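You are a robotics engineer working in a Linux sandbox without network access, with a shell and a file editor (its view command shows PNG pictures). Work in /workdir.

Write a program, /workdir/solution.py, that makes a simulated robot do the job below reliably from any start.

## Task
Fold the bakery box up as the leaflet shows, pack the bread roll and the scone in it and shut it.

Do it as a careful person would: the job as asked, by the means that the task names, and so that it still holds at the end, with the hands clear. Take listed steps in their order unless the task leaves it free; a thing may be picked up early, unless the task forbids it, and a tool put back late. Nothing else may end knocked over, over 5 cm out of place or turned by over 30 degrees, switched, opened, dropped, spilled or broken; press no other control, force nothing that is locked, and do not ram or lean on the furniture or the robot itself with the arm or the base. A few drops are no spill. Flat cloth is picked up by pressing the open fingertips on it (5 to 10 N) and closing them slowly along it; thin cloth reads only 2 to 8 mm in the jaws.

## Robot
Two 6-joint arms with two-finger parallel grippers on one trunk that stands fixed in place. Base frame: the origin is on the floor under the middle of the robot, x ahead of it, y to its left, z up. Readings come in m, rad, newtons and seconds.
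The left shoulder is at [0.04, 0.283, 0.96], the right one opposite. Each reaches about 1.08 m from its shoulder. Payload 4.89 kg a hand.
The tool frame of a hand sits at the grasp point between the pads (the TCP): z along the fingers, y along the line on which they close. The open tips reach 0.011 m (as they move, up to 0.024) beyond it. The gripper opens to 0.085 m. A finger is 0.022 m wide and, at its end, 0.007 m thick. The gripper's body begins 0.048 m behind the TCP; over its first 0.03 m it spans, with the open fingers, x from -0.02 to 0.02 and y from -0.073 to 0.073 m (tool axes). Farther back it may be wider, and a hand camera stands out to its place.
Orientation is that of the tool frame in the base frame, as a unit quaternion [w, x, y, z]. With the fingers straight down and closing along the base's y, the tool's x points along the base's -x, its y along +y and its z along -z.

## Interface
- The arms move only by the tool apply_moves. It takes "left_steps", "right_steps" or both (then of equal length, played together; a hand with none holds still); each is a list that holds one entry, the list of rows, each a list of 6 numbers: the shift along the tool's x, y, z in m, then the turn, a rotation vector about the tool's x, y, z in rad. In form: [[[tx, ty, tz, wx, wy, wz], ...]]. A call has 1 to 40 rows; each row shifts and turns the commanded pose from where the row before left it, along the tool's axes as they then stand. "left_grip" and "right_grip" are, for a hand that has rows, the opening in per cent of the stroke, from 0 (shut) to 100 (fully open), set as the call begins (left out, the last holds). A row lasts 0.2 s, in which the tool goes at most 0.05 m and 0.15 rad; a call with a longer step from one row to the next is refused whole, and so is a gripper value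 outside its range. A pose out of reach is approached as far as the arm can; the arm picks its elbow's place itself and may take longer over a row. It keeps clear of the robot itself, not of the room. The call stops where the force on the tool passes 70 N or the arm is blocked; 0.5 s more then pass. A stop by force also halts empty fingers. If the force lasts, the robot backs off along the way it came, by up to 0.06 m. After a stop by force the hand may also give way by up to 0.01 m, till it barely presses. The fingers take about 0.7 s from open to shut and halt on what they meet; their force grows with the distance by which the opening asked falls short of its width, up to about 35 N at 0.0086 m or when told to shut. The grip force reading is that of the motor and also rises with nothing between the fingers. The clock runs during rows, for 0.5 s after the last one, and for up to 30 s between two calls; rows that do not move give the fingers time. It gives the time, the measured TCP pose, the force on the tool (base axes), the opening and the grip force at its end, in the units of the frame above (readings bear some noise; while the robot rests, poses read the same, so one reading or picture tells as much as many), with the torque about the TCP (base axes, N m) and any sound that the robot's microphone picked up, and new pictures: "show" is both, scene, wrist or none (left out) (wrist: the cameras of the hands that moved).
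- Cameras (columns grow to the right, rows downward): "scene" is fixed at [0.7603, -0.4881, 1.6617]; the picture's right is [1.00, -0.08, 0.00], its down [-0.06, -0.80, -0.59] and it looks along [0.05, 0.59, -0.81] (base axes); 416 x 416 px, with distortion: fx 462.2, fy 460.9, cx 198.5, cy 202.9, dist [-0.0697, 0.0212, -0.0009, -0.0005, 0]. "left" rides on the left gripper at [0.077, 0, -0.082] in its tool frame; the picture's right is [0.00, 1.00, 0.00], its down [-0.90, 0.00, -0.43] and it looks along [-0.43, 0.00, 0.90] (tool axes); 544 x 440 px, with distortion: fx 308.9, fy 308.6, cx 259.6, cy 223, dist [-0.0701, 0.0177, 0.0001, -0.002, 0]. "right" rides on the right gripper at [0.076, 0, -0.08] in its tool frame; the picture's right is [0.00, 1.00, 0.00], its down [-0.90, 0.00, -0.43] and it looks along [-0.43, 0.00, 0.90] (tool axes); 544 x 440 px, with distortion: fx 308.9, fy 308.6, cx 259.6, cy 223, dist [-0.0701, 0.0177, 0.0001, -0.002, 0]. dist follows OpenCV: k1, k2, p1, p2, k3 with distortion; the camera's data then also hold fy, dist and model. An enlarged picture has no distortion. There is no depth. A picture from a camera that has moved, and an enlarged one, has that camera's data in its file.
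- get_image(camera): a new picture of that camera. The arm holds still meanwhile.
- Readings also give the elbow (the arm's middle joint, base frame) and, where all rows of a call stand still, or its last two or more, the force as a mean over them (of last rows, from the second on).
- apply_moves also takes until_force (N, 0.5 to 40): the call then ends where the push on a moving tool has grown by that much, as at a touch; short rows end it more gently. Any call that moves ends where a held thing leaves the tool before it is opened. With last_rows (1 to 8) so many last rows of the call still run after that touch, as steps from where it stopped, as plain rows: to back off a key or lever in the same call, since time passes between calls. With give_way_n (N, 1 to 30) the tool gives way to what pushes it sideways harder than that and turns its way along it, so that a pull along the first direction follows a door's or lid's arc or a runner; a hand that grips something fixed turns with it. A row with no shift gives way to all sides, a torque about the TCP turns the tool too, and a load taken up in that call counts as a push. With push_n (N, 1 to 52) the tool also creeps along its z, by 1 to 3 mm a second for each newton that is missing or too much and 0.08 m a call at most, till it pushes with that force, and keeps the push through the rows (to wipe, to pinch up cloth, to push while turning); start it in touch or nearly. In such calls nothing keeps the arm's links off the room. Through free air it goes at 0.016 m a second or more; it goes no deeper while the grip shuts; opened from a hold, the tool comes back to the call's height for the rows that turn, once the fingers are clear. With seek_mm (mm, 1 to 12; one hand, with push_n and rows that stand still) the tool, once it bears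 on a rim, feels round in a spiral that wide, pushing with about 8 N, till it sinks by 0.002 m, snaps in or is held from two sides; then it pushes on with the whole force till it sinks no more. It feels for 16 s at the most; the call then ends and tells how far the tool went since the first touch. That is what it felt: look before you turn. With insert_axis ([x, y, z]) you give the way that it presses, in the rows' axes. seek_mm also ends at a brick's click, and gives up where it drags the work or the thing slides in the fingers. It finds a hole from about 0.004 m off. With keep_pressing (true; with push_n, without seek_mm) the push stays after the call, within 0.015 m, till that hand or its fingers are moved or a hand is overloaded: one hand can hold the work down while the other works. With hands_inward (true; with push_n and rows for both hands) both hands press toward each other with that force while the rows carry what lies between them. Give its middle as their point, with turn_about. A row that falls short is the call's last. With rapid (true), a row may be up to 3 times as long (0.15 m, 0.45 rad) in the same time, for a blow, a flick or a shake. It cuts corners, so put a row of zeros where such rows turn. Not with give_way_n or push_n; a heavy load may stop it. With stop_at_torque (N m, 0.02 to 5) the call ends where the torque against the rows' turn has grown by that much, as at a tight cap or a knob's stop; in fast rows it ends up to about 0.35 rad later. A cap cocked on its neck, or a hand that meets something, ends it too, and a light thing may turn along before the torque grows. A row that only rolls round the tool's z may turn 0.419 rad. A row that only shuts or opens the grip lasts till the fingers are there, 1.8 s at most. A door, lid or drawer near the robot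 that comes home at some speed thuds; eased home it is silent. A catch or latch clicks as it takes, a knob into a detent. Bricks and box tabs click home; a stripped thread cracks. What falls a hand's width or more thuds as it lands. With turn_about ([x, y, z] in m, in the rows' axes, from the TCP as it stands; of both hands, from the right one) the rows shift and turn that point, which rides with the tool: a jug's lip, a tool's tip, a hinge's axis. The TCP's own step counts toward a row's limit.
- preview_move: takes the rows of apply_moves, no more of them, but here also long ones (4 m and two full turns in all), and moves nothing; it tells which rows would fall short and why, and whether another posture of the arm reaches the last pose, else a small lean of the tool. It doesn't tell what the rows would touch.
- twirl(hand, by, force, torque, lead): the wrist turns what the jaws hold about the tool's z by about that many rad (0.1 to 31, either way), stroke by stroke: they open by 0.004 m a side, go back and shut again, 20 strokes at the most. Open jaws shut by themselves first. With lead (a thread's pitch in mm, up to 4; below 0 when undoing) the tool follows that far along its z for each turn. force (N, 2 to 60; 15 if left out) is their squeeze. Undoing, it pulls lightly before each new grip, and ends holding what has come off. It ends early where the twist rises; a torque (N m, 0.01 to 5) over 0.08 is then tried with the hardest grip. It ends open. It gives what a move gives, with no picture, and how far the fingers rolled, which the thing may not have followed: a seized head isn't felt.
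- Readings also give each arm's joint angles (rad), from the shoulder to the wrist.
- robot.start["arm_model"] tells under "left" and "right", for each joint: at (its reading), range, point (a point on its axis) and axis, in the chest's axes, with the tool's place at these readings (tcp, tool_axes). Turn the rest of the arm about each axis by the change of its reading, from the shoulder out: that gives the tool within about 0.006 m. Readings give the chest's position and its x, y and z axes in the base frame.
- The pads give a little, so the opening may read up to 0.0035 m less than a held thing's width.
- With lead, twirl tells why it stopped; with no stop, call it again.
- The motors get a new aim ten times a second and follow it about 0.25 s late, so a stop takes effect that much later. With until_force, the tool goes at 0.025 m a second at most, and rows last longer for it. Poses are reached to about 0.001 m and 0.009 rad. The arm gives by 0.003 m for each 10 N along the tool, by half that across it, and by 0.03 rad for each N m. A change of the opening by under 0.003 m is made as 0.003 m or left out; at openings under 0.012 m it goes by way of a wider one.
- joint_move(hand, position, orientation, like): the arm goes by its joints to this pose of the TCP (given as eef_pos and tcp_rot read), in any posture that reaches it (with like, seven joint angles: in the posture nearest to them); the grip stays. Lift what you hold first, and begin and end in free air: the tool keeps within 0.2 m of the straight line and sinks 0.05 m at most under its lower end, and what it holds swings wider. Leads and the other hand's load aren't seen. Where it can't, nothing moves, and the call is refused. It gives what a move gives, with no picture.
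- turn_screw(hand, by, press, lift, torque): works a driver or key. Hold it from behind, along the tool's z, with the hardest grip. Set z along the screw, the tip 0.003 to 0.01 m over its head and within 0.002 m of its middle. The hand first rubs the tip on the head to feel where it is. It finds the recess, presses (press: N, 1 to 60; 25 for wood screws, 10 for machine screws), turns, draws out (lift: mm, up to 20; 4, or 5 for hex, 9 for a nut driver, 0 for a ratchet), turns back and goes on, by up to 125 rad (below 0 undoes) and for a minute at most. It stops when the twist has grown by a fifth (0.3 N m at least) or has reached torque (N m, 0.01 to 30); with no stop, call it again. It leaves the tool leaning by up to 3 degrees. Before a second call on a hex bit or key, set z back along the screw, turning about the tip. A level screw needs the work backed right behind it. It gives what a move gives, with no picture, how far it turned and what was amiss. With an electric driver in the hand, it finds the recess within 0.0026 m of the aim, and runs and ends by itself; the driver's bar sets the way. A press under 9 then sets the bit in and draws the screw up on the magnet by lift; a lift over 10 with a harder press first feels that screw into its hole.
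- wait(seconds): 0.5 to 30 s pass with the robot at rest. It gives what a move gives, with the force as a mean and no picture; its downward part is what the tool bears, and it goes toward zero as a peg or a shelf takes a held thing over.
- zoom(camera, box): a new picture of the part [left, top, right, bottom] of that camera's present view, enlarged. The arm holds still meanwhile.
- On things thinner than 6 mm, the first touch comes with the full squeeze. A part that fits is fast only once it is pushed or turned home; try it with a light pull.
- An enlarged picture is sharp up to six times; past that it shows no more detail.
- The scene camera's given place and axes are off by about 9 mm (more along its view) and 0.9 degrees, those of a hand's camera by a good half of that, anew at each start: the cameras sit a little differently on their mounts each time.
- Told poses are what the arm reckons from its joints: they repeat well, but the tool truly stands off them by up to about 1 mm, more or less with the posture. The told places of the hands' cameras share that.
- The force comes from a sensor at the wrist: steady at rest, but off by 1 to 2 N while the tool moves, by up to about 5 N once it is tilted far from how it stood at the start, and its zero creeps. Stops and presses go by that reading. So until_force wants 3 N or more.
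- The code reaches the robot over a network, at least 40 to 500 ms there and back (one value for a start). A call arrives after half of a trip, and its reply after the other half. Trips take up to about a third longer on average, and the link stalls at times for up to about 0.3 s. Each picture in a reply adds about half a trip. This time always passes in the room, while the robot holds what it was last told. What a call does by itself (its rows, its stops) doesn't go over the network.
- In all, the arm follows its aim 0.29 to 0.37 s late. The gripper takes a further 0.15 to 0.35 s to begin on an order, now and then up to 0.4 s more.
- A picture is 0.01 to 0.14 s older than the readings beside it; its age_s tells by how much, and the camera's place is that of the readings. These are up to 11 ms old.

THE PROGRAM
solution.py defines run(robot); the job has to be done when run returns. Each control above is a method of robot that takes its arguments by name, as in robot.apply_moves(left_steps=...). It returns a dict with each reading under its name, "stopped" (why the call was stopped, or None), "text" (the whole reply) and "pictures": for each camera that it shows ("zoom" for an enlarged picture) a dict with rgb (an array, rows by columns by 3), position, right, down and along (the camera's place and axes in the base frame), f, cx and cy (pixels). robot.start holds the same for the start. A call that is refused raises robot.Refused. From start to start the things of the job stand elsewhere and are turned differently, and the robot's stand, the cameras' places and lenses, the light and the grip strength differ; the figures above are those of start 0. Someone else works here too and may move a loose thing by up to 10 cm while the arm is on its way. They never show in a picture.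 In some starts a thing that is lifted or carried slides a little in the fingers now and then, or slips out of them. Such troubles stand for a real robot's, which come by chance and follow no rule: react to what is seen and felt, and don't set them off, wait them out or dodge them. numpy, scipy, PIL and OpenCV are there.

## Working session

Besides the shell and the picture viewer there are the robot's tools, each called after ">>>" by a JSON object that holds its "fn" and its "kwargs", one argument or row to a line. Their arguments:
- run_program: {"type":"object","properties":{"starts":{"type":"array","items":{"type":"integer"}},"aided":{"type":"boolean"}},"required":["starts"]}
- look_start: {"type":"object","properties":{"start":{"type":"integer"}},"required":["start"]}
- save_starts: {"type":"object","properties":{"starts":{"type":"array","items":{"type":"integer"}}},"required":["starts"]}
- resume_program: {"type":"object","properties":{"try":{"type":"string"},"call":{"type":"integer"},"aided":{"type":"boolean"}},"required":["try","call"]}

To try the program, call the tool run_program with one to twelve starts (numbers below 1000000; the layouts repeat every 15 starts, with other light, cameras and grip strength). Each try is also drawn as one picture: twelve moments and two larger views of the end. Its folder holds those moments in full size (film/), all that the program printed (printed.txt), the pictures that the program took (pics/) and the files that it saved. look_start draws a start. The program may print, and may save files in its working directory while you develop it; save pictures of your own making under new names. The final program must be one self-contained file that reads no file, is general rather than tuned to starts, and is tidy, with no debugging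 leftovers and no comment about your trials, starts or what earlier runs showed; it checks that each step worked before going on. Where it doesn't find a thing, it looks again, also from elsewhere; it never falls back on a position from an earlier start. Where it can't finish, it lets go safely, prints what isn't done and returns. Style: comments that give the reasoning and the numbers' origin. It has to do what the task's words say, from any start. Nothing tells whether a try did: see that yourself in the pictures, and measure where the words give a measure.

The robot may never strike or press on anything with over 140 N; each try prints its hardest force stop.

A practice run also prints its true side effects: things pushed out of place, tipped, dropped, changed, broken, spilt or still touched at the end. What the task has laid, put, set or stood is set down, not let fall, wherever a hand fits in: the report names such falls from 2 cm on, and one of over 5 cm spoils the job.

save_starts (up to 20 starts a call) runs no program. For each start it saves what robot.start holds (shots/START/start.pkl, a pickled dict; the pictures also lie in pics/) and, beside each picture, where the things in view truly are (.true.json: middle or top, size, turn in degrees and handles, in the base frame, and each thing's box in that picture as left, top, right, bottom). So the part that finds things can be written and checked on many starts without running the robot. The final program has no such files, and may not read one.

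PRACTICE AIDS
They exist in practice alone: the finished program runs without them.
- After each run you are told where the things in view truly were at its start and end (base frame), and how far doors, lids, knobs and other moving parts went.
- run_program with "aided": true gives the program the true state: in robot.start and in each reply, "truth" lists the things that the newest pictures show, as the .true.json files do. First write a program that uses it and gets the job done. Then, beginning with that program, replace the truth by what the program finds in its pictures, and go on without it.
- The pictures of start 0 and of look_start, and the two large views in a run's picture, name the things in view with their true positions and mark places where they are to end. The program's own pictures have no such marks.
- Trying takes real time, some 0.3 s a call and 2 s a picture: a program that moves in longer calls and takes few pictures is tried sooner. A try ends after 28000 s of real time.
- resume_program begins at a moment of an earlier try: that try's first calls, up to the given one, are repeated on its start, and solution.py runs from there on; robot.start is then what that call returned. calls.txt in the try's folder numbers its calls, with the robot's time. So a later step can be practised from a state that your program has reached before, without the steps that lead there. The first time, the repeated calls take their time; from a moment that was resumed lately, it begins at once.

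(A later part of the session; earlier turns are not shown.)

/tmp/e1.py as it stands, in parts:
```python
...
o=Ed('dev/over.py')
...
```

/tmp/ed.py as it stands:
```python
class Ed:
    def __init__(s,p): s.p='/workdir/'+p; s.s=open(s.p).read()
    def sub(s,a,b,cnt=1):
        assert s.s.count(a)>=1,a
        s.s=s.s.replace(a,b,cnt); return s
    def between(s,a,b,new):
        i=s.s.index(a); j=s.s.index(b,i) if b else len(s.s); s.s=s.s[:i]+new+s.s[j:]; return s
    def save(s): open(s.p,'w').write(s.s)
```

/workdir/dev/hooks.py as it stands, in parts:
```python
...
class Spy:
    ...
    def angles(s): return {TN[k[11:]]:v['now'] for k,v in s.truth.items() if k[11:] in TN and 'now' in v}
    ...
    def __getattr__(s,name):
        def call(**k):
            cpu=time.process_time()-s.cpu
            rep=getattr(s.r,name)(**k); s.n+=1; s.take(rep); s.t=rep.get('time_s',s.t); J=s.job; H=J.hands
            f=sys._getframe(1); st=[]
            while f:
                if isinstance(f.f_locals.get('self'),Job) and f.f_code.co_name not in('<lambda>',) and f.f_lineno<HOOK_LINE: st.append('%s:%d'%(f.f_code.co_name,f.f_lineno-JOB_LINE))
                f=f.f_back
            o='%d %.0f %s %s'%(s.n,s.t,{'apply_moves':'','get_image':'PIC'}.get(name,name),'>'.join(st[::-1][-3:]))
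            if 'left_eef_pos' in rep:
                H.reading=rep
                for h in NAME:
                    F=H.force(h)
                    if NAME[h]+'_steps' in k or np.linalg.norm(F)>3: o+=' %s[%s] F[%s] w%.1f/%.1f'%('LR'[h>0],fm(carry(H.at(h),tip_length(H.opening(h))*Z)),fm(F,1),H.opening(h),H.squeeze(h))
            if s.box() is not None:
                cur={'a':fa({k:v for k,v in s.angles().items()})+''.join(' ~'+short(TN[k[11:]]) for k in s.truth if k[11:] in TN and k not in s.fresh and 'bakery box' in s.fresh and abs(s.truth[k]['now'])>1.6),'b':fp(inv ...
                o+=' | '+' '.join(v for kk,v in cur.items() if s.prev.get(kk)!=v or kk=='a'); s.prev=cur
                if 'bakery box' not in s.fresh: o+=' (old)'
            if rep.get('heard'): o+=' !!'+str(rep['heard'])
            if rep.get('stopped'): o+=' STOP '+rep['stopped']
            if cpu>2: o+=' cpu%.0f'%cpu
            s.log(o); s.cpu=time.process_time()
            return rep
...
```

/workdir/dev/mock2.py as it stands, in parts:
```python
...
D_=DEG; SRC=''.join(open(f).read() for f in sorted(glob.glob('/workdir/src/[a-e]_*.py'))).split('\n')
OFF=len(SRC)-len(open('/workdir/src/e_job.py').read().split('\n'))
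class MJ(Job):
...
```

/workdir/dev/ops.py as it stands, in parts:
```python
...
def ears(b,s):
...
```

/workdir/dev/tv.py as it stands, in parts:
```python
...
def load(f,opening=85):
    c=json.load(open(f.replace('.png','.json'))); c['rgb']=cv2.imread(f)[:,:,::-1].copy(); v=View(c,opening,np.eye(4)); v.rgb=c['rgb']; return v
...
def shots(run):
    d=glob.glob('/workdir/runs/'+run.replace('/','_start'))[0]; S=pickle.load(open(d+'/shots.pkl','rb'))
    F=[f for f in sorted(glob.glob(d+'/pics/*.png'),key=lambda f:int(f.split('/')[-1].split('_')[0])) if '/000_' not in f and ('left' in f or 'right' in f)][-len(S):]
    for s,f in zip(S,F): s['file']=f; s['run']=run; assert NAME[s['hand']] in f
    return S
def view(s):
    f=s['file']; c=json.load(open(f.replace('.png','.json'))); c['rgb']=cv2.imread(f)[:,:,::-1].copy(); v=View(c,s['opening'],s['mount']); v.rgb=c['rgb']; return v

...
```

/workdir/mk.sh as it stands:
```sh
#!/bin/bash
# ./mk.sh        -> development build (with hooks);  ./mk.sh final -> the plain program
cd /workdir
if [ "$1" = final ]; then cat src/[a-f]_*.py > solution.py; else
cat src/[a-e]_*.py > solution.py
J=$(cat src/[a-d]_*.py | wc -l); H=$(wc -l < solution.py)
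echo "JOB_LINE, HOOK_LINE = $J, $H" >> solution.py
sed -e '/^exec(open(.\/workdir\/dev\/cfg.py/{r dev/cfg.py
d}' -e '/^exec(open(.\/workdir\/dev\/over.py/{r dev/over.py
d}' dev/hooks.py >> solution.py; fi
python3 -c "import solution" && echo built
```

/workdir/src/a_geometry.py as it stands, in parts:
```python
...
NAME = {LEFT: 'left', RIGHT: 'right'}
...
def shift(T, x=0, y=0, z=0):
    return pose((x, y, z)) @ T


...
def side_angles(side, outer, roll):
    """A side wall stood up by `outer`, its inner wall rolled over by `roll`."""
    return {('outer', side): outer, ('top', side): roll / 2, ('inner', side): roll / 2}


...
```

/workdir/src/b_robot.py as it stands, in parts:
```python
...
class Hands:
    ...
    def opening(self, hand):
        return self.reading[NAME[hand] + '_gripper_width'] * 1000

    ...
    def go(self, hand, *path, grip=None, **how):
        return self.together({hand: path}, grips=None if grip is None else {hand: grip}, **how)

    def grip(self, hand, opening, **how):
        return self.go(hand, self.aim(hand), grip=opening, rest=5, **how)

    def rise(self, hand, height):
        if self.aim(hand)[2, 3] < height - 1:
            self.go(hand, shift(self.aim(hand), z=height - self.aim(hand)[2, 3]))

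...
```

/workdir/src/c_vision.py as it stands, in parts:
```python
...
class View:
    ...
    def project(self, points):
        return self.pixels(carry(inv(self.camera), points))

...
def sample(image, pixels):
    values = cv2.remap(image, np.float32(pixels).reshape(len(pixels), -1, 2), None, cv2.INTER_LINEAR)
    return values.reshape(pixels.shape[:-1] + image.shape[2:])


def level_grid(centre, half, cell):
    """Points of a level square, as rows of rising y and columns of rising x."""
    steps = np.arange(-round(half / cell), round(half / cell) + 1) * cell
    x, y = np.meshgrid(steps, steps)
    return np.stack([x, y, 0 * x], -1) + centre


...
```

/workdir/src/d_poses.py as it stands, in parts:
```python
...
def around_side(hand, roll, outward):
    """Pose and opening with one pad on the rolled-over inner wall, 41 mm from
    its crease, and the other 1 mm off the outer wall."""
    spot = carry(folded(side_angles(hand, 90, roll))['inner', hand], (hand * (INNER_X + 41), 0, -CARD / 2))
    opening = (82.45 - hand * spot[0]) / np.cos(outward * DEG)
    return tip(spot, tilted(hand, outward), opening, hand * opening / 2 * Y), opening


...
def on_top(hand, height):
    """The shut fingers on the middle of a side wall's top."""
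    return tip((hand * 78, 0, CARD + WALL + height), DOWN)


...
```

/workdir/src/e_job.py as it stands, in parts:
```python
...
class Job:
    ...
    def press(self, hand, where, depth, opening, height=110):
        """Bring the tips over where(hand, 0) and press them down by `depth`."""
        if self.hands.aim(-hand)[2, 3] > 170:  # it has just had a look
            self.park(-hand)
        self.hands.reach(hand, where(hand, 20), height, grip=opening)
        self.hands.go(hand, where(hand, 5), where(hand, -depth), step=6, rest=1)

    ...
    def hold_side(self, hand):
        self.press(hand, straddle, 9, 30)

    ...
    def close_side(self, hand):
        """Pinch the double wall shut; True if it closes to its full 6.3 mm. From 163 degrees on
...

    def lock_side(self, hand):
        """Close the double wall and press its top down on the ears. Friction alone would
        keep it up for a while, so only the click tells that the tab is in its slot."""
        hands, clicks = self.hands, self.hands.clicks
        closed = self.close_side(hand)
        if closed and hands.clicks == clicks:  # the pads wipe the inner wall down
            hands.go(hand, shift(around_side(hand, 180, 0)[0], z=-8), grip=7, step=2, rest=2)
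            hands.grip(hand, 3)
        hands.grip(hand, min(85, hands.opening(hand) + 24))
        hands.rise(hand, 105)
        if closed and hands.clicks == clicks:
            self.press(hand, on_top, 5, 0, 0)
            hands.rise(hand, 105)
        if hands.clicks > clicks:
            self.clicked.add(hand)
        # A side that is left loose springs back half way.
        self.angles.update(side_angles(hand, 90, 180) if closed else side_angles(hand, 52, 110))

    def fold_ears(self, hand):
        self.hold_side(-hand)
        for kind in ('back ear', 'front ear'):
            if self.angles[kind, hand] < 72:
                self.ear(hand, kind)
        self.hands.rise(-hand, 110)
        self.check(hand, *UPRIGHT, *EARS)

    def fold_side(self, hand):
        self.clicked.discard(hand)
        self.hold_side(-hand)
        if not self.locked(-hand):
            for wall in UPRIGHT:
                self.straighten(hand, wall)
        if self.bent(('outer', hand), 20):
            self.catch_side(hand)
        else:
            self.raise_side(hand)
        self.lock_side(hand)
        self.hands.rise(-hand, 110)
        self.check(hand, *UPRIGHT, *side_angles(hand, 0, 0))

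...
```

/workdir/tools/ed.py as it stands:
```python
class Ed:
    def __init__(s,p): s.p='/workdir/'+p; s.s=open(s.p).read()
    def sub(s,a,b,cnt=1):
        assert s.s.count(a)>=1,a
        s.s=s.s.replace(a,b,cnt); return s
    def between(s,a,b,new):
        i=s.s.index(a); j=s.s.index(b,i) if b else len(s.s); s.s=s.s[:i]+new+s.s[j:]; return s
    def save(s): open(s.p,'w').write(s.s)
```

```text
truly, parts that move: bakery box front wall turns from 90 (shut) to 0 (open) degrees: 0 at the start, -0.2 to 145.5 on the way, 89.2 at the end; bakery box left front ear turns from 90 (shut) to 0 (open) degrees: -0 at the start, -17.8 to 157.4 on the way, 89.4 at the end; bakery box right inner wall turns from 90 (shut) to 0 (open) degrees: -0 at the start, -0.1 to 105.6 on the way, 90.2 at the end; bakery box left outer wall turns from 90 (shut) to 0 (open) degrees: -0 at the start, -0 to 90.5 on the way, 89.5 at the end; bakery box right front ear turns from 90 (shut) to 0 (open) degrees: -0 at the start, -17.8 to 152 on the way, 89.4 at the end; bakery box left wall top turns from 90 (shut) to 0 (open) degrees: -0 at the start, -0 to 101.4 on the way, 90.9 at the end; bakery box right outer wall turns from 90 (shut) to 0 (open) degrees: -0 at the start, -0.1 to 90.5 on the way, 89.5 at the end; bakery box right wall top turns from 90 (shut) to 0 (open) degrees: -0 at the start, -0 to 103.9 on the way, 89 at the end
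again: draw the blank to the table's edge call 162 B75 F77 lid-19 rfe56 | true B72 F77 lbe87 lfe93 lid-17 rbe88 rfe54
again: fold the right ears in call 174 B74 F78 lbe87 lid-18 rfe55 | true B72 F77 lbe87 lfe92 lid-17 rbe87 rfe54
ALL DONE t=1152 B91 F89 flap88 lid91 lw95 rw91

start 149: the program ran to its end; ended at 1103 s after 414 calls; force stops 0; side effects: none; picture: runs/054_start149/film.png
truly, at the start (base frame, m): bakery box middle [0.537, 0.013, 0.741], turned -83.0 degrees; bread roll middle [0.679, -0.282, 0.768], turned -90.0 degrees; bakery box inside top [0.541, 0.014, 0.742], turned -83.0 degrees; scone middle [0.679, -0.378, 0.768], turned -90.0 degrees; bakery box left outer wall middle [0.524, 0.12, 0.741], turned to -0.0 degrees (shut 90.0, open 0.0); bakery box left back ear middle [0.601, 0.122, 0.741], turned to 0.0 degrees (shut 90.0, open 0.0); bakery box left wall top middle [0.521, 0.149, 0.741], turned to -0.0 degrees (shut 90.0, open 0.0); bakery box left inner wall middle [0.517, 0.178, 0.741], turned to -0.0 degrees (shut 90.0, open 0.0); bakery box back wall middle [0.615, 0.022, 0.741], turned to -0.0 degrees (shut 90.0, open 0.0); bakery box left front ear middle [0.45, 0.104, 0.741], turned to -0.0 degrees (shut 90.0, open 0.0); cooling board middle [0.679, -0.33, 0.745], turned -180.0 degrees; bakery box left lid wing middle [0.681, 0.124, 0.741], turned to 0.0 degrees (shut 90.0, open 0.0); bakery box front wall middle [0.46, 0.004, 0.741], turned to 0.0 degrees (shut 90.0, open 0.0); bakery box lid middle [0.691, 0.032, 0.741], turned to -0.0 degrees (shut 90.0, open 0.0); bakery box right back ear middle [0.625, -0.078, 0.741], turned to 0.0 degrees (shut 90.0, open 0.0); bakery box right outer wall middle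 [0.55, -0.094, 0.741], turned to -0.0 degrees (shut 90.0, open 0.0)
truly, at the end (base frame, m): bakery box middle [0.478, -0.011, 0.741], turned -90.0 degrees; bread roll middle [0.496, 0.025, 0.76], turned -86.0 degrees; bakery box inside top [0.482, -0.011, 0.742], turned -90.0 degrees; scone middle [0.461, -0.037, 0.76], turned -63.0 degrees; bakery box right wall top middle [0.478, -0.09, 0.795], turned to 92.3 degrees (shut 90.0, open 0.0); bakery box left wall top middle [0.478, 0.068, 0.795], turned to 90.6 degrees (shut 90.0, open 0.0); cooling board middle [0.679, -0.33, 0.745], turned -180.0 degrees; bakery box right outer wall middle [0.478, -0.092, 0.768], turned to 89.5 degrees (shut 90.0, open 0.0); bakery box left outer wall middle [0.478, 0.07, 0.768], turned to 89.5 degrees (shut 90.0, open 0.0); bakery box left front ear middle [0.449, 0.068, 0.767], turned to 89.4 degrees (shut 90.0, open 0.0); bakery box right inner wall middle [0.478, -0.087, 0.769], turned to 87.0 degrees (shut 90.0, open 0.0); bakery box right lid wing middle [0.478, -0.083, 0.773], turned to 91.3 degrees (shut 90.0, open 0.0); bakery box left inner wall middle [0.478, 0.065, 0.769], turned to 88.6 degrees (shut 90.0, open 0.0); bakery box left lid wing middle [0.477, 0.06, 0.773], turned to 94.9 degrees (shut 90.0, open 0.0); bakery box lid middle [0.478, -0.011, 0.793], turned to 91.2 degrees (shut 90.0, open 0.0); bakery box front wall middle [0.427, -0.011, 0.768], turned to 89.3 degrees (shut 90.0, open 0.0)
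truly, parts that move: bakery box left outer wall turns from 90 (shut) to 0 (open) degrees: -0 at the start, -0 to 90.5 on the way, 89.5 at the end; bakery box left back ear turns from 90 (shut) to 0 (open) degrees: 0 at the start, -20.9 to 147.9 on the way, 89.5 at the end; bakery box left wall top turns from 90 (shut) to 0 (open) degrees: -0 at the start, -0 to 102.6 on the way, 90.6 at the end; bakery box left inner wall turns from 90 (shut) to 0 (open) degrees: -0 at the start, -0.1 to 105.7 on the way, 88.6 at the end; bakery box back wall turns from 90 (shut) to 0 (open) degrees: -0 at the start, -0.5 to 146.6 on the way, 91.1 at the end; bakery box left front ear turns from 90 (shut) to 0 (open) degrees: -0 at the start, -19.4 to 155.7 on the way, 89.4 at the end; bakery box left lid wing turns from 90 (shut) to 0 (open) degrees: 0 at the start, 0 to 161.9 on the way, 94.9 at the end; bakery box front wall turns from 90 (shut) to 0 (open) degrees: 0 at the start, 0 to 146.1 on the way, 89.3 at the end
ALL DONE t=1103 B91 F89 flap88 lid91 lw95 ri87 rw91
```

```bash
cd /workdir; grep -n '!!' runs/054_start141/trace.txt | cut -c1-200; python3 tools/tr.py 054/141 183 240 all | cut -c1-190
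```

```text
268:239 625  fold_side:477>catch_side:423>pinch:427 L[-62 -1 26] F[-0.1 -1.2 -1.2] w45.2/0.2 R[78 6 2] F[-1.0 -3.0 19.9] w29.6/2.7 | B90 F90 lid-16 lt87 rbe87 ~lid !!click
183  fold_side:475>straighten:395 L[-172 -12 96] F-2,-3,0 |     
184  fold_side:479>raise_side:403 |     
185  fold_side:479>raise_side:403 L[-202 -50 87] |     
186  fold_side:479>raise_side:403 L[-203 -50 11] |     
187  fold_side:479>raise_side:404 L[-203 -50 -30] |     
188  fold_side:479>raise_side:406 L[-188 -43 -33] F-8,-3,-1 |  (0.8 -0.2 y0.2)   
189  fold_side:479>raise_side:408 L[-151 -0 53] F-1,-3,-2 | li7 lo39 lt8    
190  fold_side:479>raise_side:409 L[-163 1 42] F-1,-2,-1 w47.6/0.0 | li6 lo45 lt7    
191  fold_side:479>raise_side:413 L[-64 0 28] | B83 lbe. li29 lo. lt86    
192  close_side:434>pinch:427 L[-64 0 22] w38.0/0.1 | B84 li38 lt.    
193  close_side:434>pinch:427 L[-67 -0 21] w31.2/0.2 | li46 lt94    
194  close_side:434>pinch:427 L[-69 -0 19] w24.4/0.4 | B85 li54 lt97    
195  close_side:436>pinch:427 L[-72 -1 18] w20.4/0.0 | li60 lt98    
196  close_side:437>pinch:427 L[-75 0 18] F6,0,0 w14.0/6.2 | li80 lt. (-0.2 -0.2 y0.2)   
197  close_side:438>pinch:427 L[-77 0 19] F5,0,2 w10.4/10.6 | B84 li98 lt76    
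198  lock_side:448>close_side:439 L[-79 0 19] F0,-1,3 w6.4/10.6 | li106 lt74    
199  fold_side:480>lock_side:450 L[-78 -0 6] | li95 lt84    
200  fold_side:480>lock_side:451 | B83 li96 lt85    
201  fold_side:480>lock_side:452 L[-78 0 7] w30.8/0.1 | li94    
202  fold_side:480>lock_side:453 L[-78 -0 82] |     
203  lock_side:455>press:317 L[-78 -0 76] w0.0/25.7 |     
204  lock_side:455>press:318 L[-77 -0 54] F0,-4,7 R[78 6 2] F2,-1,19 | li. lt87    
205  fold_side:480>lock_side:456 L[-78 0 81] |     
206  attempt:794>fold_side:481 R[78 6 72] w27.6/0.0 |  (-0.2 -1.2 y0.2)   STOP let go
207  attempt:794>fold_side:481 R[78 5 86] w30.8/0.1 |     
208  look_at_box:45>park:55 R[78 5 196] |     
209  look_at_box:45>park:55 R[340 -80 239] w85.2/0.1 |     
210  look_at_box:47>look:40 L[-78 -0 196] |     
211  look_at_box:47>look:40 L[0 43 233] w85.2/0.0 |     
212  look_at_box:47>look:41 |     
213 PIC look:42>picture:32 |     
  # locate True q0.92 err (-0.2 0.9 1.6 y0.0)
===== 6 lock the left side wall
214  press:316>park:55 L[-340 -80 239] |  (0.2 -0.9 y-0.0)   
215  hold_side:365>press:317 R[78 5 86] w30.4/0.1 |     
216  hold_side:365>press:317 R[78 5 23] |     
217  hold_side:365>press:318 R[78 6 2] F-1,-4,18 |     
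218  fold_side:475>straighten:389 L[-61 -112 99] w0.0/26.1 |     
219  fold_side:475>straighten:389 L[-62 -112 80] |     
220  fold_side:475>straighten:390 L[-42 -82 30] F0,-2,-1 |     
221  straighten:391>swing:311 L[-45 -59 44] F0,-4,-2 R[78 6 2] F2,-5,21 | F91 (0.2 0.1 y-0.0)   
222 wait fold_side:475>straighten:392 |     
223  straighten:393>swing:311 L[-42 -82 31] |     
224  fold_side:475>straighten:395 L[-187 12 120] |     
225  fold_side:475>straighten:389 L[-155 90 107] F-2,-3,0 |     
226  fold_side:475>straighten:389 L[-155 90 62] F-2,-3,1 |     
227  fold_side:475>straighten:390 L[-45 81 31] F-2,-3,0 R[78 6 2] F0,-2,20 |     
228  straighten:391>swing:311 L[-46 59 43] F-3,1,0 | B91 (0.2 -0.9 y1.0)   
229 wait fold_side:475>straighten:392 |     
230  straighten:393>swing:311 L[-46 80 31] F-1,-3,0 |     
231  fold_side:475>straighten:395 L[-173 -12 102] F-2,-3,0 |     
232  fold_side:477>catch_side:419 L[-173 -12 107] F-2,-3,0 |     
233  fold_side:477>catch_side:419 L[-133 -0 111] F0,-2,-1 w85.2/0.1 |     
234  fold_side:477>catch_side:419 L[-133 -1 67] F-1,-2,-1 |     
235  fold_side:477>catch_side:420 L[-66 -0 58] F-1,-2,-1 |     
236  fold_side:477>catch_side:421 L[-61 -1 50] F-1,-2,-1 w57.2/0.3 |     
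237  catch_side:423>pinch:427 L[-59 -0 36] F-1,-2,-1 |     
238  catch_side:423>pinch:427 L[-61 -0 30] F0,-2,-1 w53.2/0.0 | B90    
239  catch_side:423>pinch:427 L[-62 -1 26] w45.2/0.2 | F90   !!click 
240  close_side:434>pinch:427 L[-65 -1 21] w38.4/0.2 |     
```

```bash
cd /workdir && for s in 135 136 137 138 139 140 142 144 145 146 149; do echo -n "$s: "; grep '!!' runs/054_start$s/trace.txt | awk '{printf "%s %s ", $1,$3; for(i=4;i<=NF;i++) if ($i ~ /!!/) printf "%s; ", $i}'; echo; done; for s in 121 123 124 125 126 128 129 130 132 133; do echo -n "$s: "; grep '!!' runs/050_start$s/trace.txt | awk '{printf "%s %s ", $1,$3; for(i=4;i<=NF;i++) if ($i ~ /!!/) printf "%s; ", $i}'; echo; done
```

```text
135: 210 fold_side:480>lock_side:455>press:318 !!click; 241 fold_side:480>lock_side:455>press:318 !!click; 
136: 206 fold_side:480>lock_side:455>press:318 !!click; 238 fold_side:480>lock_side:455>press:318 !!click; 
137: 195 fold_side:480>lock_side:455>press:318 !!click; 219 lock_side:448>close_side:438>pinch:427 !!click; 
138: 195 fold_side:480>lock_side:455>press:318 !!click; 227 fold_side:480>lock_side:455>press:318 !!click; 
139: 207 fold_side:480>lock_side:455>press:318 !!click; 233 attempt:794>fold_side:480>lock_side:450 !!click; 
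140: 203 attempt:794>fold_side:480>lock_side:450 !!click; 232 attempt:794>fold_side:480>lock_side:451 !!click; 
142: 196 fold_side:480>lock_side:455>press:318 !!click; 228 fold_side:480>lock_side:455>press:318 !!click; 
144: 215 fold_side:480>lock_side:455>press:318 !!click; 253 attempt:794>fold_side:480>lock_side:450 !!click; 
145: 207 fold_side:480>lock_side:455>press:318 !!click; 239 fold_side:480>lock_side:455>press:318 !!click; 
146: 230 fold_side:480>lock_side:455>press:318 !!click; 258 attempt:794>fold_side:480>lock_side:451 !!click; 
149: 197 fold_side:480>lock_side:455>press:318 !!click; 229 fold_side:480>lock_side:455>press:318 !!click; 
121: 194 fold_side:452>lock_side:426>press:303 !!click; 221 attempt:748>fold_side:452>lock_side:423 !!click; 302 check:137>look_at_box:47>look:40 !!thud; 
123: 186 attempt:748>fold_side:452>lock_side:416 !!click; 214 attempt:748>fold_side:452>lock_side:416 !!click; 
124: 204 attempt:748>fold_side:452>lock_side:417 !!click; 230 attempt:748>fold_side:452>lock_side:416 !!click; 
125: 200 attempt:748>fold_side:452>lock_side:416 !!click; 235 fold_side:452>lock_side:426>press:303 !!click; 
126: 206 fold_side:452>lock_side:426>press:303 !!click; 233 attempt:748>fold_side:452>lock_side:422 !!click; 319 check:137>look_at_box:47>look:40 !!thud; 
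128: 196 fold_side:452>lock_side:426>press:303 !!click; 220 attempt:748>fold_side:452>lock_side:416 !!click; 
129: 205 attempt:748>fold_side:452>lock_side:417 !!click; 234 attempt:748>fold_side:452>lock_side:422 !!click; 
130: 201 attempt:748>fold_side:452>lock_side:422 !!click; 
132: 190 attempt:748>fold_side:452>lock_side:417 !!click; 216 attempt:748>fold_side:452>lock_side:416 !!click; 
133: 191 attempt:748>fold_side:452>lock_side:417 !!click; 220 attempt:748>fold_side:452>lock_side:422 !!click; 
```

```bash
cd /workdir && python3 tools/tr.py 054/145 256 372 all | cut -c1-170 | grep -v 'park:55\|look:4[01]\|steady_squeeze.*|\s*$' | head -90
```

```text
258 PIC look:42>picture:32 |     
  # locate True q0.85 err (-0.1 1.8 0.6 y0.4)
===== 9 pack one pastry
262 PIC look:42>picture:32 |     
  # pastries reach 140 seen ['336 162', '334 258'] true ['334 162 27', '334 258 27']
263  pack:620>pick:543 R[336 162 126] w78.4/0.0 |     
264  pack:620>pick:543 R[335 162 92] |     
265 PIC pick:544>picture:32 |     
  # pastries reach 14 seen ['336 159'] true ['334 162 27', '334 258 27']
266  pick:548>feel_down:258 R[335 162 52] |     
267  pick:548>feel_down:260 R[335 162 9] |     STOP touch
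268  pick:548>feel_down:262 |     
269  pack:620>pick:552 R[336 162 22] |     
270  pack:620>pick:555 R[336 162 16] w60.4/0.0 |   648 -313 768; 744 -310 768;  
271  pick:556>nip:562 R[336 162 15] w52.8/1.6 |   648 -314 768; 744 -310 768;  
276  pick:556>nip:562 |     STOP let go
281  bring_over:596>convey:576 R[337 162 36] |   648 -314 789; 744 -310 768;  
282 wait bring_over:596>steady_squeeze:568 |   649 -314 789; 744 -310 768;  
286  :597>convey:576 R[190 20 36] |   503 -171 790; 744 -310 768;  
287  :597>convey:576 R[190 20 85] |   503 -171 839; 744 -310 768;  
288  :597>convey:576 R[-28 14 85] |   492 46 839; 744 -310 768;  
289  pack:623>set_down:603 R[-28 14 13] |   492 47 767; 744 -310 768;  
290  pack:623>set_down:604 R[-28 14 15] w59.6/0.1 |  (-1.9 -1.7 y-0.4) 492 46 760; 744 -310 768;  
291  attempt:794>pack:625 R[-28 14 91] |     
295 PIC look:42>picture:32 |     
  # locate True q0.86 err (0.7 1.5 0.6 y0.1)
  # pastries reach 80 seen ['-25 13'] true ['-26 15 19', '334 260 27']
===== 10 pack the other pastry
299 PIC look:42>picture:32 |     
  # pastries reach 140 seen ['335 260'] true ['-26 15 19', '334 260 27']
300  pack:620>pick:543 R[336 260 127] w78.4/0.1 |     
301  pack:620>pick:543 R[335 260 93] |     
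302 PIC pick:544>picture:32 |     
  # pastries reach 14 seen ['334 261'] true ['-26 15 19', '334 260 27']
303  pick:548>feel_down:258 R[335 261 52] |     
304  pick:548>feel_down:260 R[335 261 10] |     STOP touch
305  pick:548>feel_down:262 |     
306  pack:620>pick:552 R[335 260 22] |     
307  pack:620>pick:555 R[335 260 16] w60.4/0.0 |     
308  pick:556>nip:562 R[335 260 15] w54.4/0.1 |     
313  pick:556>nip:562 R[335 260 14] w49.6/1.3 |   492 46 760; 744 -311 768;  
318  bring_over:596>convey:576 R[336 260 25] w52.0/0.1 |   492 46 760; 743 -311 768;  STOP let go
323  pack:623>set_down:603 R[335 260 13] w50.4/0.5 |   492 46 760; 744 -311 768;  
324  pack:623>set_down:604 R[335 260 15] w60.4/0.1 |   492 46 760; 745 -311 768;  
325  attempt:794>pack:625 R[335 260 92] |     
329 PIC look:42>picture:32 |     
  # locate True q0.83 err (1.7 1.6 0.6 y0.2)
  # pastries reach 80 seen ['-25 14'] true ['-27 15 19', '335 260 27']
===== 10 pack the other pastry
334 PIC look:42>picture:32 |     
  # pastries reach 140 seen ['335 259'] true ['-27 15 19', '335 260 27']
335  pack:620>pick:543 R[334 305 129] |     
336  pack:620>pick:543 R[335 259 126] w78.4/0.1 |     
337  pack:620>pick:543 R[335 260 92] |     
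338 PIC pick:544>picture:32 |     
  # pastries reach 14 seen ['335 265'] true ['-27 15 19', '335 260 27']
339  pick:548>feel_down:258 R[335 260 52] |     
340  pick:548>feel_down:260 R[334 259 10] |     STOP touch
341  pick:548>feel_down:262 |     
342  pack:620>pick:552 R[335 260 21] |     
343  pack:620>pick:555 R[335 259 16] w60.4/0.1 |     
344  pick:556>nip:562 R[335 260 15] w54.4/0.1 |     
349  pick:556>nip:562 R[335 259 14] w49.6/1.6 |   492 46 760; 744 -311 768;  
354  bring_over:596>convey:576 R[335 260 25] w52.4/0.0 |   492 46 760; 743 -311 768;  STOP let go
359  pack:623>set_down:603 R[335 260 13] |   492 46 760; 744 -311 768;  STOP touch
360  pack:623>set_down:604 R[335 260 15] w60.4/0.0 |     
361  attempt:794>pack:625 R[335 259 91] |     
365 PIC look:42>picture:32 |     
  # locate True q0.85 err (0.7 1.4 0.6 y0.0)
  # pastries reach 80 seen ['-25 13'] true ['-26 15 19', '335 261 27']
===== 10 pack the other pastry
370 PIC look:42>picture:32 |     
  # pastries reach 140 seen ['336 260'] true ['-26 15 19', '335 261 27']
371  pack:620>pick:543 R[335 306 129] |     
372  pack:620>pick:543 R[335 260 127] w78.4/0.1 |     
```

```bash
cd /workdir && cat > /tmp/t12.py <<'E'
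import sys,glob,re
for d in sorted(glob.glob('/workdir/runs/%s_start*'%sys.argv[1])):
    out=[];cur=None
    for l in open(d+'/trace.txt'):
        if '# pastries reach 14 ' in l:
            m=re.search(r"seen \[(.*?)\] true \[(.*?)\]",l); seen=[list(map(float,x.split())) for x in re.findall(r"'(.*?)'",m[1])]; tr=[list(map(float,x.split())) for x in re.findall(r"'(.*?)'",m[2])]
            k=min(range(len(tr)),key=lambda i:(tr[i][0]-seen[0][0])**2+(tr[i][1]-seen[0][1])**2) if seen else 0
            cur=['\n   '+'RS'[k]]; out.append(cur); t=tr[k]; first=True
        if cur is None: continue
        m=re.search(r" [LR]\[(\S+) (\S+) (\S+)\] F\[(.*?)\] w([\d.]+)/([\d.]+)",l)
        if not m: 
            continue
        if 'pick:555' in l: cur.append('off %.0f %.0f z%s'%(float(m[1])-t[0],float(m[2])-t[1],m[3]))
        if 'nip:' in l and 'wait' not in l: cur.append('| w%s/%s'%(m[5],m[6]))
        if 'convey' in l and 'wait' not in l: cur.append('c:%s/%s%s'%(m[5],m[6],'!' if 'STOP' in l else ''))
        if 'set_down:603' in l: cur.append('sd z%s %s/%s'%(m[3],m[5],m[6]))
    print(d[-3:],''.join(' '.join(c) for c in out))
E
python3 /tmp/t12.py 054; grep -n 'nip\|steady' runs/054_start145/trace.txt | sed -n 16,32p | cut -c1-150
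```

```text
135 
   S off -1 4 z23 | w53.9/0.1 | w51.6/0.4 | w48.1/1.8 c:47.6/2.0 c:47.6/1.6 c:47.6/1.6 c:47.6/2.2 sd z14 48.1/2.7
   R off 0 6 z22 | w53.6/0.7 | w51.6/1.5 c:51.6/1.3 c:51.6/0.7 c:51.6/0.9 c:51.6/1.1 sd z15 51.6/0.9
136 
   R off 1 -3 z16 | w54.5/0.7 | w51.7/1.5 c:51.2/1.5 c:51.2/1.5 c:51.2/0.9 c:51.2/1.6 sd z13 51.2/1.0
   S off 1 -1 z16 | w54.5/0.1 | w51.2/0.6 | w49.1/3.3 c:48.0/0.8 c:48.0/0.8 c:48.0/0.6 c:48.0/1.1 sd z14 48.0/1.0
137 
   R off -2 0 z16 | w54.4/0.0 | w54.1/5.6 c:52.0/1.4 c:52.0/1.6 c:52.0/1.6 c:52.0/1.0 sd z13 52.0/1.1
   S off -2 0 z16 | w54.4/0.0 | w51.2/0.0 | w47.9/1.8 c:47.9/0.6 c:47.9/0.6 c:47.9/0.2 c:47.9/0.4 sd z14 47.9/0.9
138 
   R off 1 -2 z16 | w54.3/1.2 | w52.1/2.4 c:52.1/1.9 c:52.1/1.7 c:52.1/1.5 c:52.1/1.5 sd z13 52.1/1.9
   S off 0 1 z16 | w54.3/0.0 | w51.5/0.1 | w47.9/0.8 c:47.9/0.7 c:47.9/0.6 c:47.9/1.2 c:47.9/0.5 sd z14 47.9/0.8
139 
   S off 0 5 z22 | w54.0/0.0 | w51.2/0.0 | w48.0/1.1 c:47.6/0.9! c:47.6/1.0 c:47.6/1.5 c:47.6/1.3 c:47.6/0.8 sd z13 47.6/2.1
   R off 0 7 z22 | w54.5/0.7 | w51.2/1.4 c:51.2/1.5 c:51.2/1.2 c:51.2/1.2 c:51.2/1.1 sd z13 51.2/1.6
140 
   S off 0 1 z16 | w54.0/0.1 | w51.1/0.3 | w47.5/1.7 c:47.5/1.1 c:47.5/1.0 c:47.5/1.2 c:47.5/0.7 sd z13 47.5/1.2
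   R off -1 2 z16 | w54.4/0.6 | w51.5/3.7 c:51.5/2.3 c:51.5/2.2 c:51.5/2.6 c:51.5/2.4 sd z14 51.5/2.6
141 
142 
   S off 1 3 z16 | w54.1/0.1 | w51.2/0.5 | w46.7/2.5 c:46.7/1.9 c:46.7/1.3 c:46.7/1.3 c:46.7/1.7 sd z11 46.7/1.8
   R off 0 3 z17 | w53.6/1.0 | w51.2/2.0 c:51.2/2.1 c:51.2/1.8 c:51.2/1.8 c:51.2/2.0 sd z14 51.2/1.8
144 
   R off 1 -2 z16 | w54.0/0.7 | w50.4/2.8 c:50.0/2.1 c:50.0/1.9 c:50.0/2.6 c:50.0/2.6 sd z13 50.0/2.4
   S off 0 0 z16 | w54.5/0.1 | w51.6/0.0 | w48.0/1.3 c:48.0/1.0 c:48.0/1.1 c:48.0/0.8 c:48.0/0.6 sd z14 48.0/0.8
145 
   R off 2 0 z16 | w52.8/1.6 | w52.0/0.7 c:52.0/0.9 c:52.0/1.4 c:52.0/1.0 c:52.0/1.0 sd z13 52.0/1.7
   S off 1 0 z16 | w54.4/0.1 | w49.6/1.3 c:52.0/0.1! sd z13 50.4/0.5
   S off 0 -1 z16 | w54.4/0.1 | w49.6/1.6 c:52.4/0.0! sd z13 52.8/1.9
   S off 1 -1 z16 | w54.4/0.0 | w49.6/0.9 | w48.0/1.5 c:48.0/1.5 c:48.0/1.8 c:48.0/1.6 c:48.0/1.3 sd z13 48.0/1.4
146 
   R off 0 -1 z17 | w54.3/1.2 | w51.6/3.0 c:51.6/2.7 c:51.6/2.5 c:51.6/2.5 c:51.6/2.0 sd z13 51.6/2.5
   S off -1 -2 z17 | w54.0/0.0 | w51.3/0.1 | w48.0/0.9 c:48.0/1.2 c:48.0/0.8 c:48.0/0.8 c:48.0/0.6 sd z14 48.0/0.8
149 
   R off -2 -3 z16 | w54.3/0.4 | w51.7/1.0 c:51.7/0.6 c:51.7/0.9 c:51.7/1.2 c:51.7/1.1 sd z13 51.7/0.8
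   S off -1 -2 z16 | w54.3/0.1 | w51.7/0.3 | w48.5/0.3 c:48.1/0.5 c:48.1/1.2 c:48.1/0.4 c:48.1/0.7 sd z13 48.1/0.6
352:309 713 wait pick:556>nip:563>steady_squeeze:568 | B90 F89 lid-16 ri87 ~lid ~B ~ri ~rfe ~F
353:310 714 wait pick:556>nip:563>steady_squeeze:568 | B90 F89 lid-16 ri87 ~lid ~B ~ri ~rfe ~F
354:311 716 wait pick:556>nip:563>steady_squeeze:568 | B90 F89 lid-16 ri87 ~lid ~B ~ri ~rfe ~F
355:312 717 wait pick:556>nip:563>steady_squeeze:568 | B90 F89 lid-16 ri87 ~lid ~B ~ri ~rfe ~F
356:313 718  pack:620>pick:556>nip:562 R[335 260 14] F[-0.2 0.0 0.3] w49.6/1.3 | B90 F89 lid-16 ri87 ~lid ~B ~ri ~rfe ~F 492 46 760; 744 -311 768;
357:314 720 wait pick:556>nip:563>steady_squeeze:568 | B90 F89 lid-16 ri87 ~lid ~B ~ri ~rfe ~F
358:315 721 wait pick:556>nip:563>steady_squeeze:568 | B90 F89 lid-16 ri87 ~lid ~B ~ri ~rfe ~F
359:316 722 wait pick:556>nip:563>steady_squeeze:568 | B90 F89 lid-16 ri87 ~lid ~B ~ri ~rfe ~F
360:317 723 wait pick:556>nip:563>steady_squeeze:568 | B90 F89 lid-16 ri87 ~lid ~B ~ri ~rfe ~F
362:319 725 wait bring_over:596>convey:578>steady_squeeze:568 | B90 F89 lid-16 ri87 ~lid ~B ~ri ~rfe ~F
363:320 726 wait bring_over:596>convey:578>steady_squeeze:568 | B90 F89 lid-16 ri87 ~lid ~B ~ri ~rfe ~F
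364:321 728 wait bring_over:596>convey:578>steady_squeeze:568 | B90 F89 lid-16 ri87 ~lid ~B ~ri ~rfe ~F
365:322 729 wait bring_over:596>convey:578>steady_squeeze:568 | B90 F89 lid-16 ri87 ~lid ~B ~ri ~rfe ~F
393:344 772  pack:620>pick:556>nip:562 R[335 260 15] F[-0.3 0.2 -0.3] w54.4/0.1 | B90 F89 lid-16 ri87 ~lid ~B ~ri ~rfe ~F
394:345 773 wait pick:556>nip:563>steady_squeeze:568 | B90 F89 lid-16 ri87 ~lid ~B ~ri ~rfe ~F
395:346 774 wait pick:556>nip:563>steady_squeeze:568 | B90 F89 lid-16 ri87 ~lid ~B ~ri ~rfe ~F
396:347 775 wait pick:556>nip:563>steady_squeeze:568 | B90 F89 lid-16 ri87 ~lid ~B ~ri ~rfe ~F
```

```bash
cd /workdir && cat dev/tv.py; cat > /tmp/t13.py <<'E'
import sys,glob,pickle; sys.path.insert(0,'/workdir/dev')
from tv import *
rows=[]
for d in sorted(glob.glob('/workdir/runs/054_start*')):
    sh=pickle.load(open(d+'/shots.pkl','rb')); print(d,[(i,s['n']) for i,s in enumerate(sh) if s['stack'][0]=='pick'])
E
python3 /tmp/t13.py | head -3; ls runs/054_start135/pics | head -5
```

```text
import sys,glob,json,time,pickle
exec(''.join(open('/workdir/src/'+f).read() for f in ('a_geometry.py','b_robot.py','c_vision.py')))
np.set_printoptions(precision=2,suppress=True,linewidth=200)
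def load(f,opening=85):
    c=json.load(open(f.replace('.png','.json'))); c['rgb']=cv2.imread(f)[:,:,::-1].copy(); v=View(c,opening,np.eye(4)); v.rgb=c['rgb']; return v
def truth(s):
    for f in glob.glob(f'/workdir/shots/{s%15}/pics/*.true.json'):
        for t in json.load(open(f))['things']:
            if t['name']=='bakery box': return flat_pose(t['centre'][0]*1000,t['centre'][1]*1000,740,t['yaw'])
def overlay(v,box,angles,k=1):
    im=v.rgb[:,:,::-1].copy(); im[v.seen<1]=im[v.seen<1]//2+np.uint8([60,0,0]); im=cv2.resize(im,None,fx=k,fy=k)
    i,p,n,_=contour(v,box,angles)
    for q in p: cv2.circle(im,tuple(np.int32(((q+0.5)*k-0.5)*8)),6,(0,0,255),-1,cv2.LINE_AA,3)
    return im
def mont(ims,cols,out='/workdir/pics/m.png'):
    ims=list(ims)+[0*ims[0]]*(-len(ims)%cols); cv2.imwrite(out,np.vstack([np.hstack(ims[i:i+cols]) for i in range(0,len(ims),cols)]))
def shots(run):
    d=glob.glob('/workdir/runs/'+run.replace('/','_start'))[0]; S=pickle.load(open(d+'/shots.pkl','rb'))
    F=[f for f in sorted(glob.glob(d+'/pics/*.png'),key=lambda f:int(f.split('/')[-1].split('_')[0])) if '/000_' not in f and ('left' in f or 'right' in f)][-len(S):]
    for s,f in zip(S,F): s['file']=f; s['run']=run; assert NAME[s['hand']] in f
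    return S
def view(s):
    f=s['file']; c=json.load(open(f.replace('.png','.json'))); c['rgb']=cv2.imread(f)[:,:,::-1].copy(); v=View(c,s['opening'],s['mount']); v.rgb=c['rgb']; return v

def short(k): return {'front':'F','back':'B'}.get(k,k) if isinstance(k,str) else 'lr'[k[1]>0]+{'front ear':'fe','back ear':'be','outer':'o','top':'t','inner':'i','wing':'w'}[k[0]]
def fp(T): return '(%.1f %.1f y%.1f)'%(*T[:2,3],yaw_of(T))
/workdir/runs/054_start135 [(21, 269), (24, 311)]
/workdir/runs/054_start136 [(21, 263), (24, 300)]
/workdir/runs/054_start137 [(20, 248), (23, 285)]
000_left.json
000_left.png
000_right.json
000_right.png
000_scene.json
```

```bash
cd /workdir && cat > /tmp/t13.py <<'E'
import sys,glob,pickle; sys.path.insert(0,'/workdir/dev')
from tv import *
cols=[]
for d in sorted(glob.glob('/workdir/runs/054_start*')):
    S=shots('054/'+d[-3:]); ims={}
    for s in S:
        if s['stack'][0]!='pick': continue
        v=view(s); P=s['pastries']; k=min(P,key=lambda k:np.linalg.norm(P[k][:2]-s['tool'][:2,3]))
        c=np.r_[P[k][:2],762]; px=v.project(level_grid(c,45,0.8))
        ims.setdefault(k,sample(v.rgb,px)[::-1,:,::-1])
    if len(ims)==2: cols.append(np.vstack([ims['bread roll'],ims['scone']]))
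cv2.imwrite('/workdir/pics/m.png',np.hstack(cols)); print(len(cols))
E
python3 /tmp/t13.py
```

```text
11
```

View /workdir/pics/m.png

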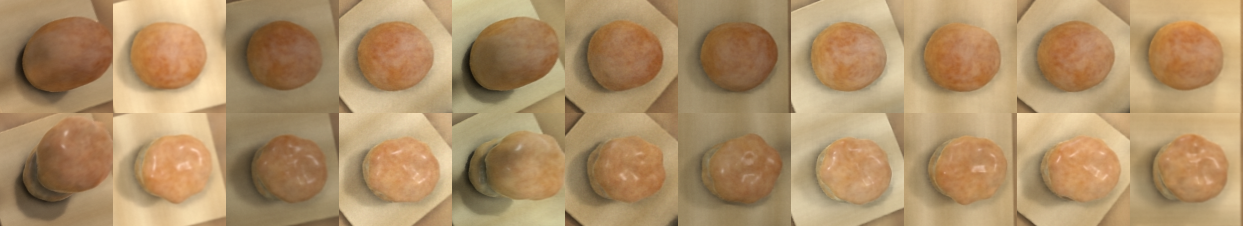

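```bash
cd /workdir && cat > /tmp/t14.py <<'E'
import sys,glob,pickle; sys.path.insert(0,'/workdir/dev')
from tv import *
def feat(v,c):
    g=level_grid(c,18,1.5); m=np.linalg.norm(g-c,axis=2)<18; px=v.project(g)
    if sample(v.seen,px)[m].min()<0.99: return None
    return np.median(sample(v.red,px)[m]),np.median(sample(v.warm,px)[m]),np.median(sample(v.light,px)[m])
for run in ('050','054'):
  for d in sorted(glob.glob('/workdir/runs/%s_start*'%run)):
    S=shots(run+'/'+d[-3:]); o=[]
    for s in S:
        if not ('search_pastries' in s['stack'] or ('pick' in s['stack'] and s['stack'][0]=='look')): continue
        v=view(s); P=s['pastries']
        if len(P)<2: continue
        f=[feat(v,np.r_[P[k][:2],P[k][2]+8]) for k in ('bread roll','scone')]
        inb=[s['true_box'] is not None and np.linalg.norm((P[k]-s['true_box'][:3,3])[:2])<70 for k in ('bread roll','scone')]
        o.append(('S' if 'search_pastries' in s['stack'] else 'p')+' '+'/'.join('-' if x is None else '%.0f%s'%(100*x[0],'*'*int(b)) for x,b in zip(f,inb)))
    print(d[-3:],' | '.join(o))
E
python3 /tmp/t14.py
```

```text
121 S 31/29 | p 33/30 | p -/31 | p -/31 | S -/30 | S 33*/- | S -/31 | S -/- | S 37*/32 | S -/30 | S 33*/- | S -/31 | S -/- | S 38*/32 | S -/30 | S 32*/- | S -/31 | S -/- | S 37*/32 | S -/30 | S 33*/- | S -/31 | S -/- | S 37*/32
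123 S 39/31 | p 37/33 | p -/33
124 S 32/30 | p 32/33 | p -/32* | p 32/-
125 S 28/27 | p -/29 | p 31/-
126 S 29/24 | p 26/24 | p -/24 | p 29*/10* | S -/- | S -/- | S -/- | S -/- | S 29*/10* | S -/- | S -/- | S -/- | S -/- | S 29*/9* | S -/- | S -/- | S -/- | S -/- | S 29*/9* | S -/- | S -/- | S -/- | S -/- | S 30*/9*
128 S 27/26 | p 29/27 | p -/27
129 S 38/32 | p 36/34 | p -/34
130 S 28/25
132 S 31/31 | p 34/34 | p 35/-
133 S 33/30 | p 36/33 | p 34/-
135 S 34/33 | p 39/37 | p 39/-
136 S 36/31 | p 33/31 | p -/31
137 S 37/30 | p 35/33 | p -/33
138 S 34/28 | p 33/30 | p -/30
139 S 22/21 | p 26/25 | p 26/-
140 S 35/32 | p -/34 | p 35/-
141 S 29/26
142 S 33/33 | p 33/32 | p 34/-
144 S 28/26 | p 29/27 | p -/27
145 S 33/31 | p 34/31 | p -/33 | p -/32 | p -/33
146 S 37/31 | p 33/31 | p -/32
149 S 33/31 | p 33/33 | p -/32
```

```bash
cd /workdir && python3 - <<'E'
import sys; sys.path.insert(0,'/workdir/tools')
from ed import Ed
e=Ed('dev/hooks.py')
e.sub("if NAME[h]+'_steps' in k or np.linalg.norm(F)>3:","if NAME[h]+'_steps' in k or np.linalg.norm(F)>3 or (name=='wait' and 44<H.opening(h)<61 and 'squeeze' in o):")
e.save()
e=Ed('src/e_job.py')
e.between("    def lock_side(self, hand):","    def fold_ears",'''    def lock_side(self, hand, clicks):
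        """Close the double wall and press its top down on the ears. Friction alone would keep it
        up for a while, so only a click, beyond the `clicks` so far, tells that the tab is in its slot."""
        hands = self.hands
        closed = self.close_side(hand)
        if closed and hands.clicks == clicks:  # the pads wipe the inner wall down
            hands.go(hand, shift(around_side(hand, 180, 0)[0], z=-8), grip=7, step=2, rest=2)
            hands.grip(hand, 3)
        hands.grip(hand, min(85, hands.opening(hand) + 24))
        hands.rise(hand, 105)
        if closed and hands.clicks == clicks:
            self.press(hand, on_top, 5, 0, 0)
            if hands.clicks == clicks:
                hands.go(hand, on_top(hand, -8), rest=3)
            hands.rise(hand, 105)
        if hands.clicks > clicks:
            self.clicked.add(hand)
        # A side that is left loose springs back half way.
        self.angles.update(side_angles(hand, 90, 180) if closed else side_angles(hand, 52, 110))

''')
e.sub("        self.clicked.discard(hand)\n        self.hold_side(-hand)","        clicks = self.hands.clicks\n        self.clicked.discard(hand)\n        self.hold_side(-hand)")
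e.sub("self.lock_side(hand)\n","self.lock_side(hand, clicks)\n")
e.save()
E
cat > dev/cfg.py <<'E'
LAST=10
RESUMES={600:('054/145',None)}
E
./mk.sh; sed -n 256,260p runs/054_start145/calls.txt; grep -n '== done 8' runs/054_start145/trace.txt
```

```text
built
256 617.9 s apply_moves
257 619.8 s apply_moves
258 620.0 s get_image
259 624.9 s apply_moves
260 627.1 s apply_moves
292:== done 8 call 258 box (477.8 18.1 740.6 y-88.6) B90 F90 lid-15
```

```bash
cd /workdir && python3 tools/tr.py 054/146 112 180 all | cut -c1-200 | grep -v 'park:55\|look:4[01]' | sed -n 1,60p
```

```text
112  fold_ears:466>ear:375 R[142 89 15] F0,2,-1 |     
113  fold_ears:466>ear:376 R[112 68 15] F0,3,0 | rbe5    
114  ear:377>swing:311 R[57 32 21] | B74 rbe150    
115 wait fold_ears:466>ear:378 | rbe149    
116  ear:379>swing:311 R[102 32 22] F0,2,-1 | B72 rbe. (0.4 -0.7 y0.0)   
117  fold_ears:466>ear:381 R[142 18 77] F0,2,-1 |     
118  fold_ears:466>ear:375 R[143 18 100] F0,2,-1 |     
119  fold_ears:466>ear:375 R[108 -81 99] |     
120  fold_ears:466>ear:375 R[108 -81 15] |     
121  fold_ears:466>ear:376 R[108 -64 16] | rfe.    
122  ear:377>swing:311 L[-81 8 1] F-13,3,21 w32.7/6.8 R[64 -32 23] F23,-4,5 | F92 rbe88 rfe94 (-19.6 -1.1 y-4.0)   
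123 wait fold_ears:466>ear:378 R[64 -32 23] F20,-4,4 |  (-20.6 -1.1 y-4.0)   
124  ear:379>swing:311 L[-80 8 1] F-8,2,21 R[102 -34 21] F0,2,0 | rfe. (-18.6 0.9 y-2.0)   
125  fold_ears:466>ear:381 R[125 -52 84] |     
126  attempt:794>fold_ears:467 L[-79 6 79] w29.7/0.0 |  (-16.6 -0.0 y-2.0)   STOP let go
127  attempt:794>fold_ears:467 L[-79 6 87] |     
133 PIC look:42>picture:32 |     
  # locate True q0.88 err (0.8 -0.9 0.3 y0.3)
===== 5 fold the left ears in
134  hold_side:365>press:317 R[79 6 86] w30.0/0.1 |  (-0.8 0.9 y-0.3)   
135  hold_side:365>press:317 R[78 6 22] |     
136  hold_side:365>press:318 R[78 6 2] F3,-4,22 |     
137  fold_ears:466>ear:375 L[-142 90 102] w0.0/22.4 |     
138  fold_ears:466>ear:375 L[-142 89 11] |     
139  fold_ears:466>ear:376 L[-112 70 12] | B80 lbe8    
140  ear:377>swing:311 L[-57 33 21] | B75 F90 lbe149 rfe71    
141 wait fold_ears:466>ear:378 |     
142  ear:379>swing:311 L[-103 32 23] | lbe87    
143  fold_ears:466>ear:381 L[-143 19 78] | B72    
144  fold_ears:466>ear:375 L[-143 19 101] |     
145  fold_ears:466>ear:375 L[-108 -78 99] |     
146  fold_ears:466>ear:375 L[-108 -78 17] |     
147  fold_ears:466>ear:376 L[-108 -62 17] | lfe.    
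148  ear:377>swing:311 L[-59 -31 22] | F78 lfe157 rfe54    
149 wait fold_ears:466>ear:378 |     
150  ear:379>swing:311 L[-102 -34 21] | F77 lfe93    
151  fold_ears:466>ear:381 L[-125 -52 84] |     
152  attempt:794>fold_ears:467 R[78 6 79] |     STOP let go
153  attempt:794>fold_ears:467 R[78 6 86] |     
159 PIC look:42>picture:32 |     
  # locate True q0.90 err (0.0 0.8 0.3 y-0.3)
162 PIC look:42>picture:32 |     
  # locate True q0.89 err (-0.2 0.8 0.3 y-0.3) lfe90/93
===== 1 draw the blank to the table's edge
164  bring_to:285>drag:244 R[0 -9 130] w56.4/0.0 |     
165  bring_to:285>drag:244 R[-0 -8 92] |     
166  bring_to:285>drag:248 R[0 -8 8] |     
167  bring_to:285>drag:249 R[-0 -8 2] F1,-2,13 |     
168  bring_to:285>drag:250 R[24 -8 1] F-3,0,11 | lfe92 rbe87 (18.1 0.2 y3.3)   
169  bring_to:285>drag:251 R[26 -9 15] |  (19.2 -0.7 y3.3)   STOP let go
170  bring_to:285>drag:251 |     
174 PIC look:42>picture:32 |     
  # locate True q0.89 err (0.3 1.0 0.3 y0.4)
===== 4 fold the right ears in
176  hold_side:365>press:317 L[-78 5 86] w30.0/0.0 |     
177  hold_side:365>press:317 L[-78 6 23] |     
178  hold_side:365>press:318 L[-78 6 2] F-1,-2,22 |     
179  fold_ears:466>ear:375 R[109 -83 98] w0.0/22.8 |     
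180  fold_ears:466>ear:375 R[108 -84 13] |     
```

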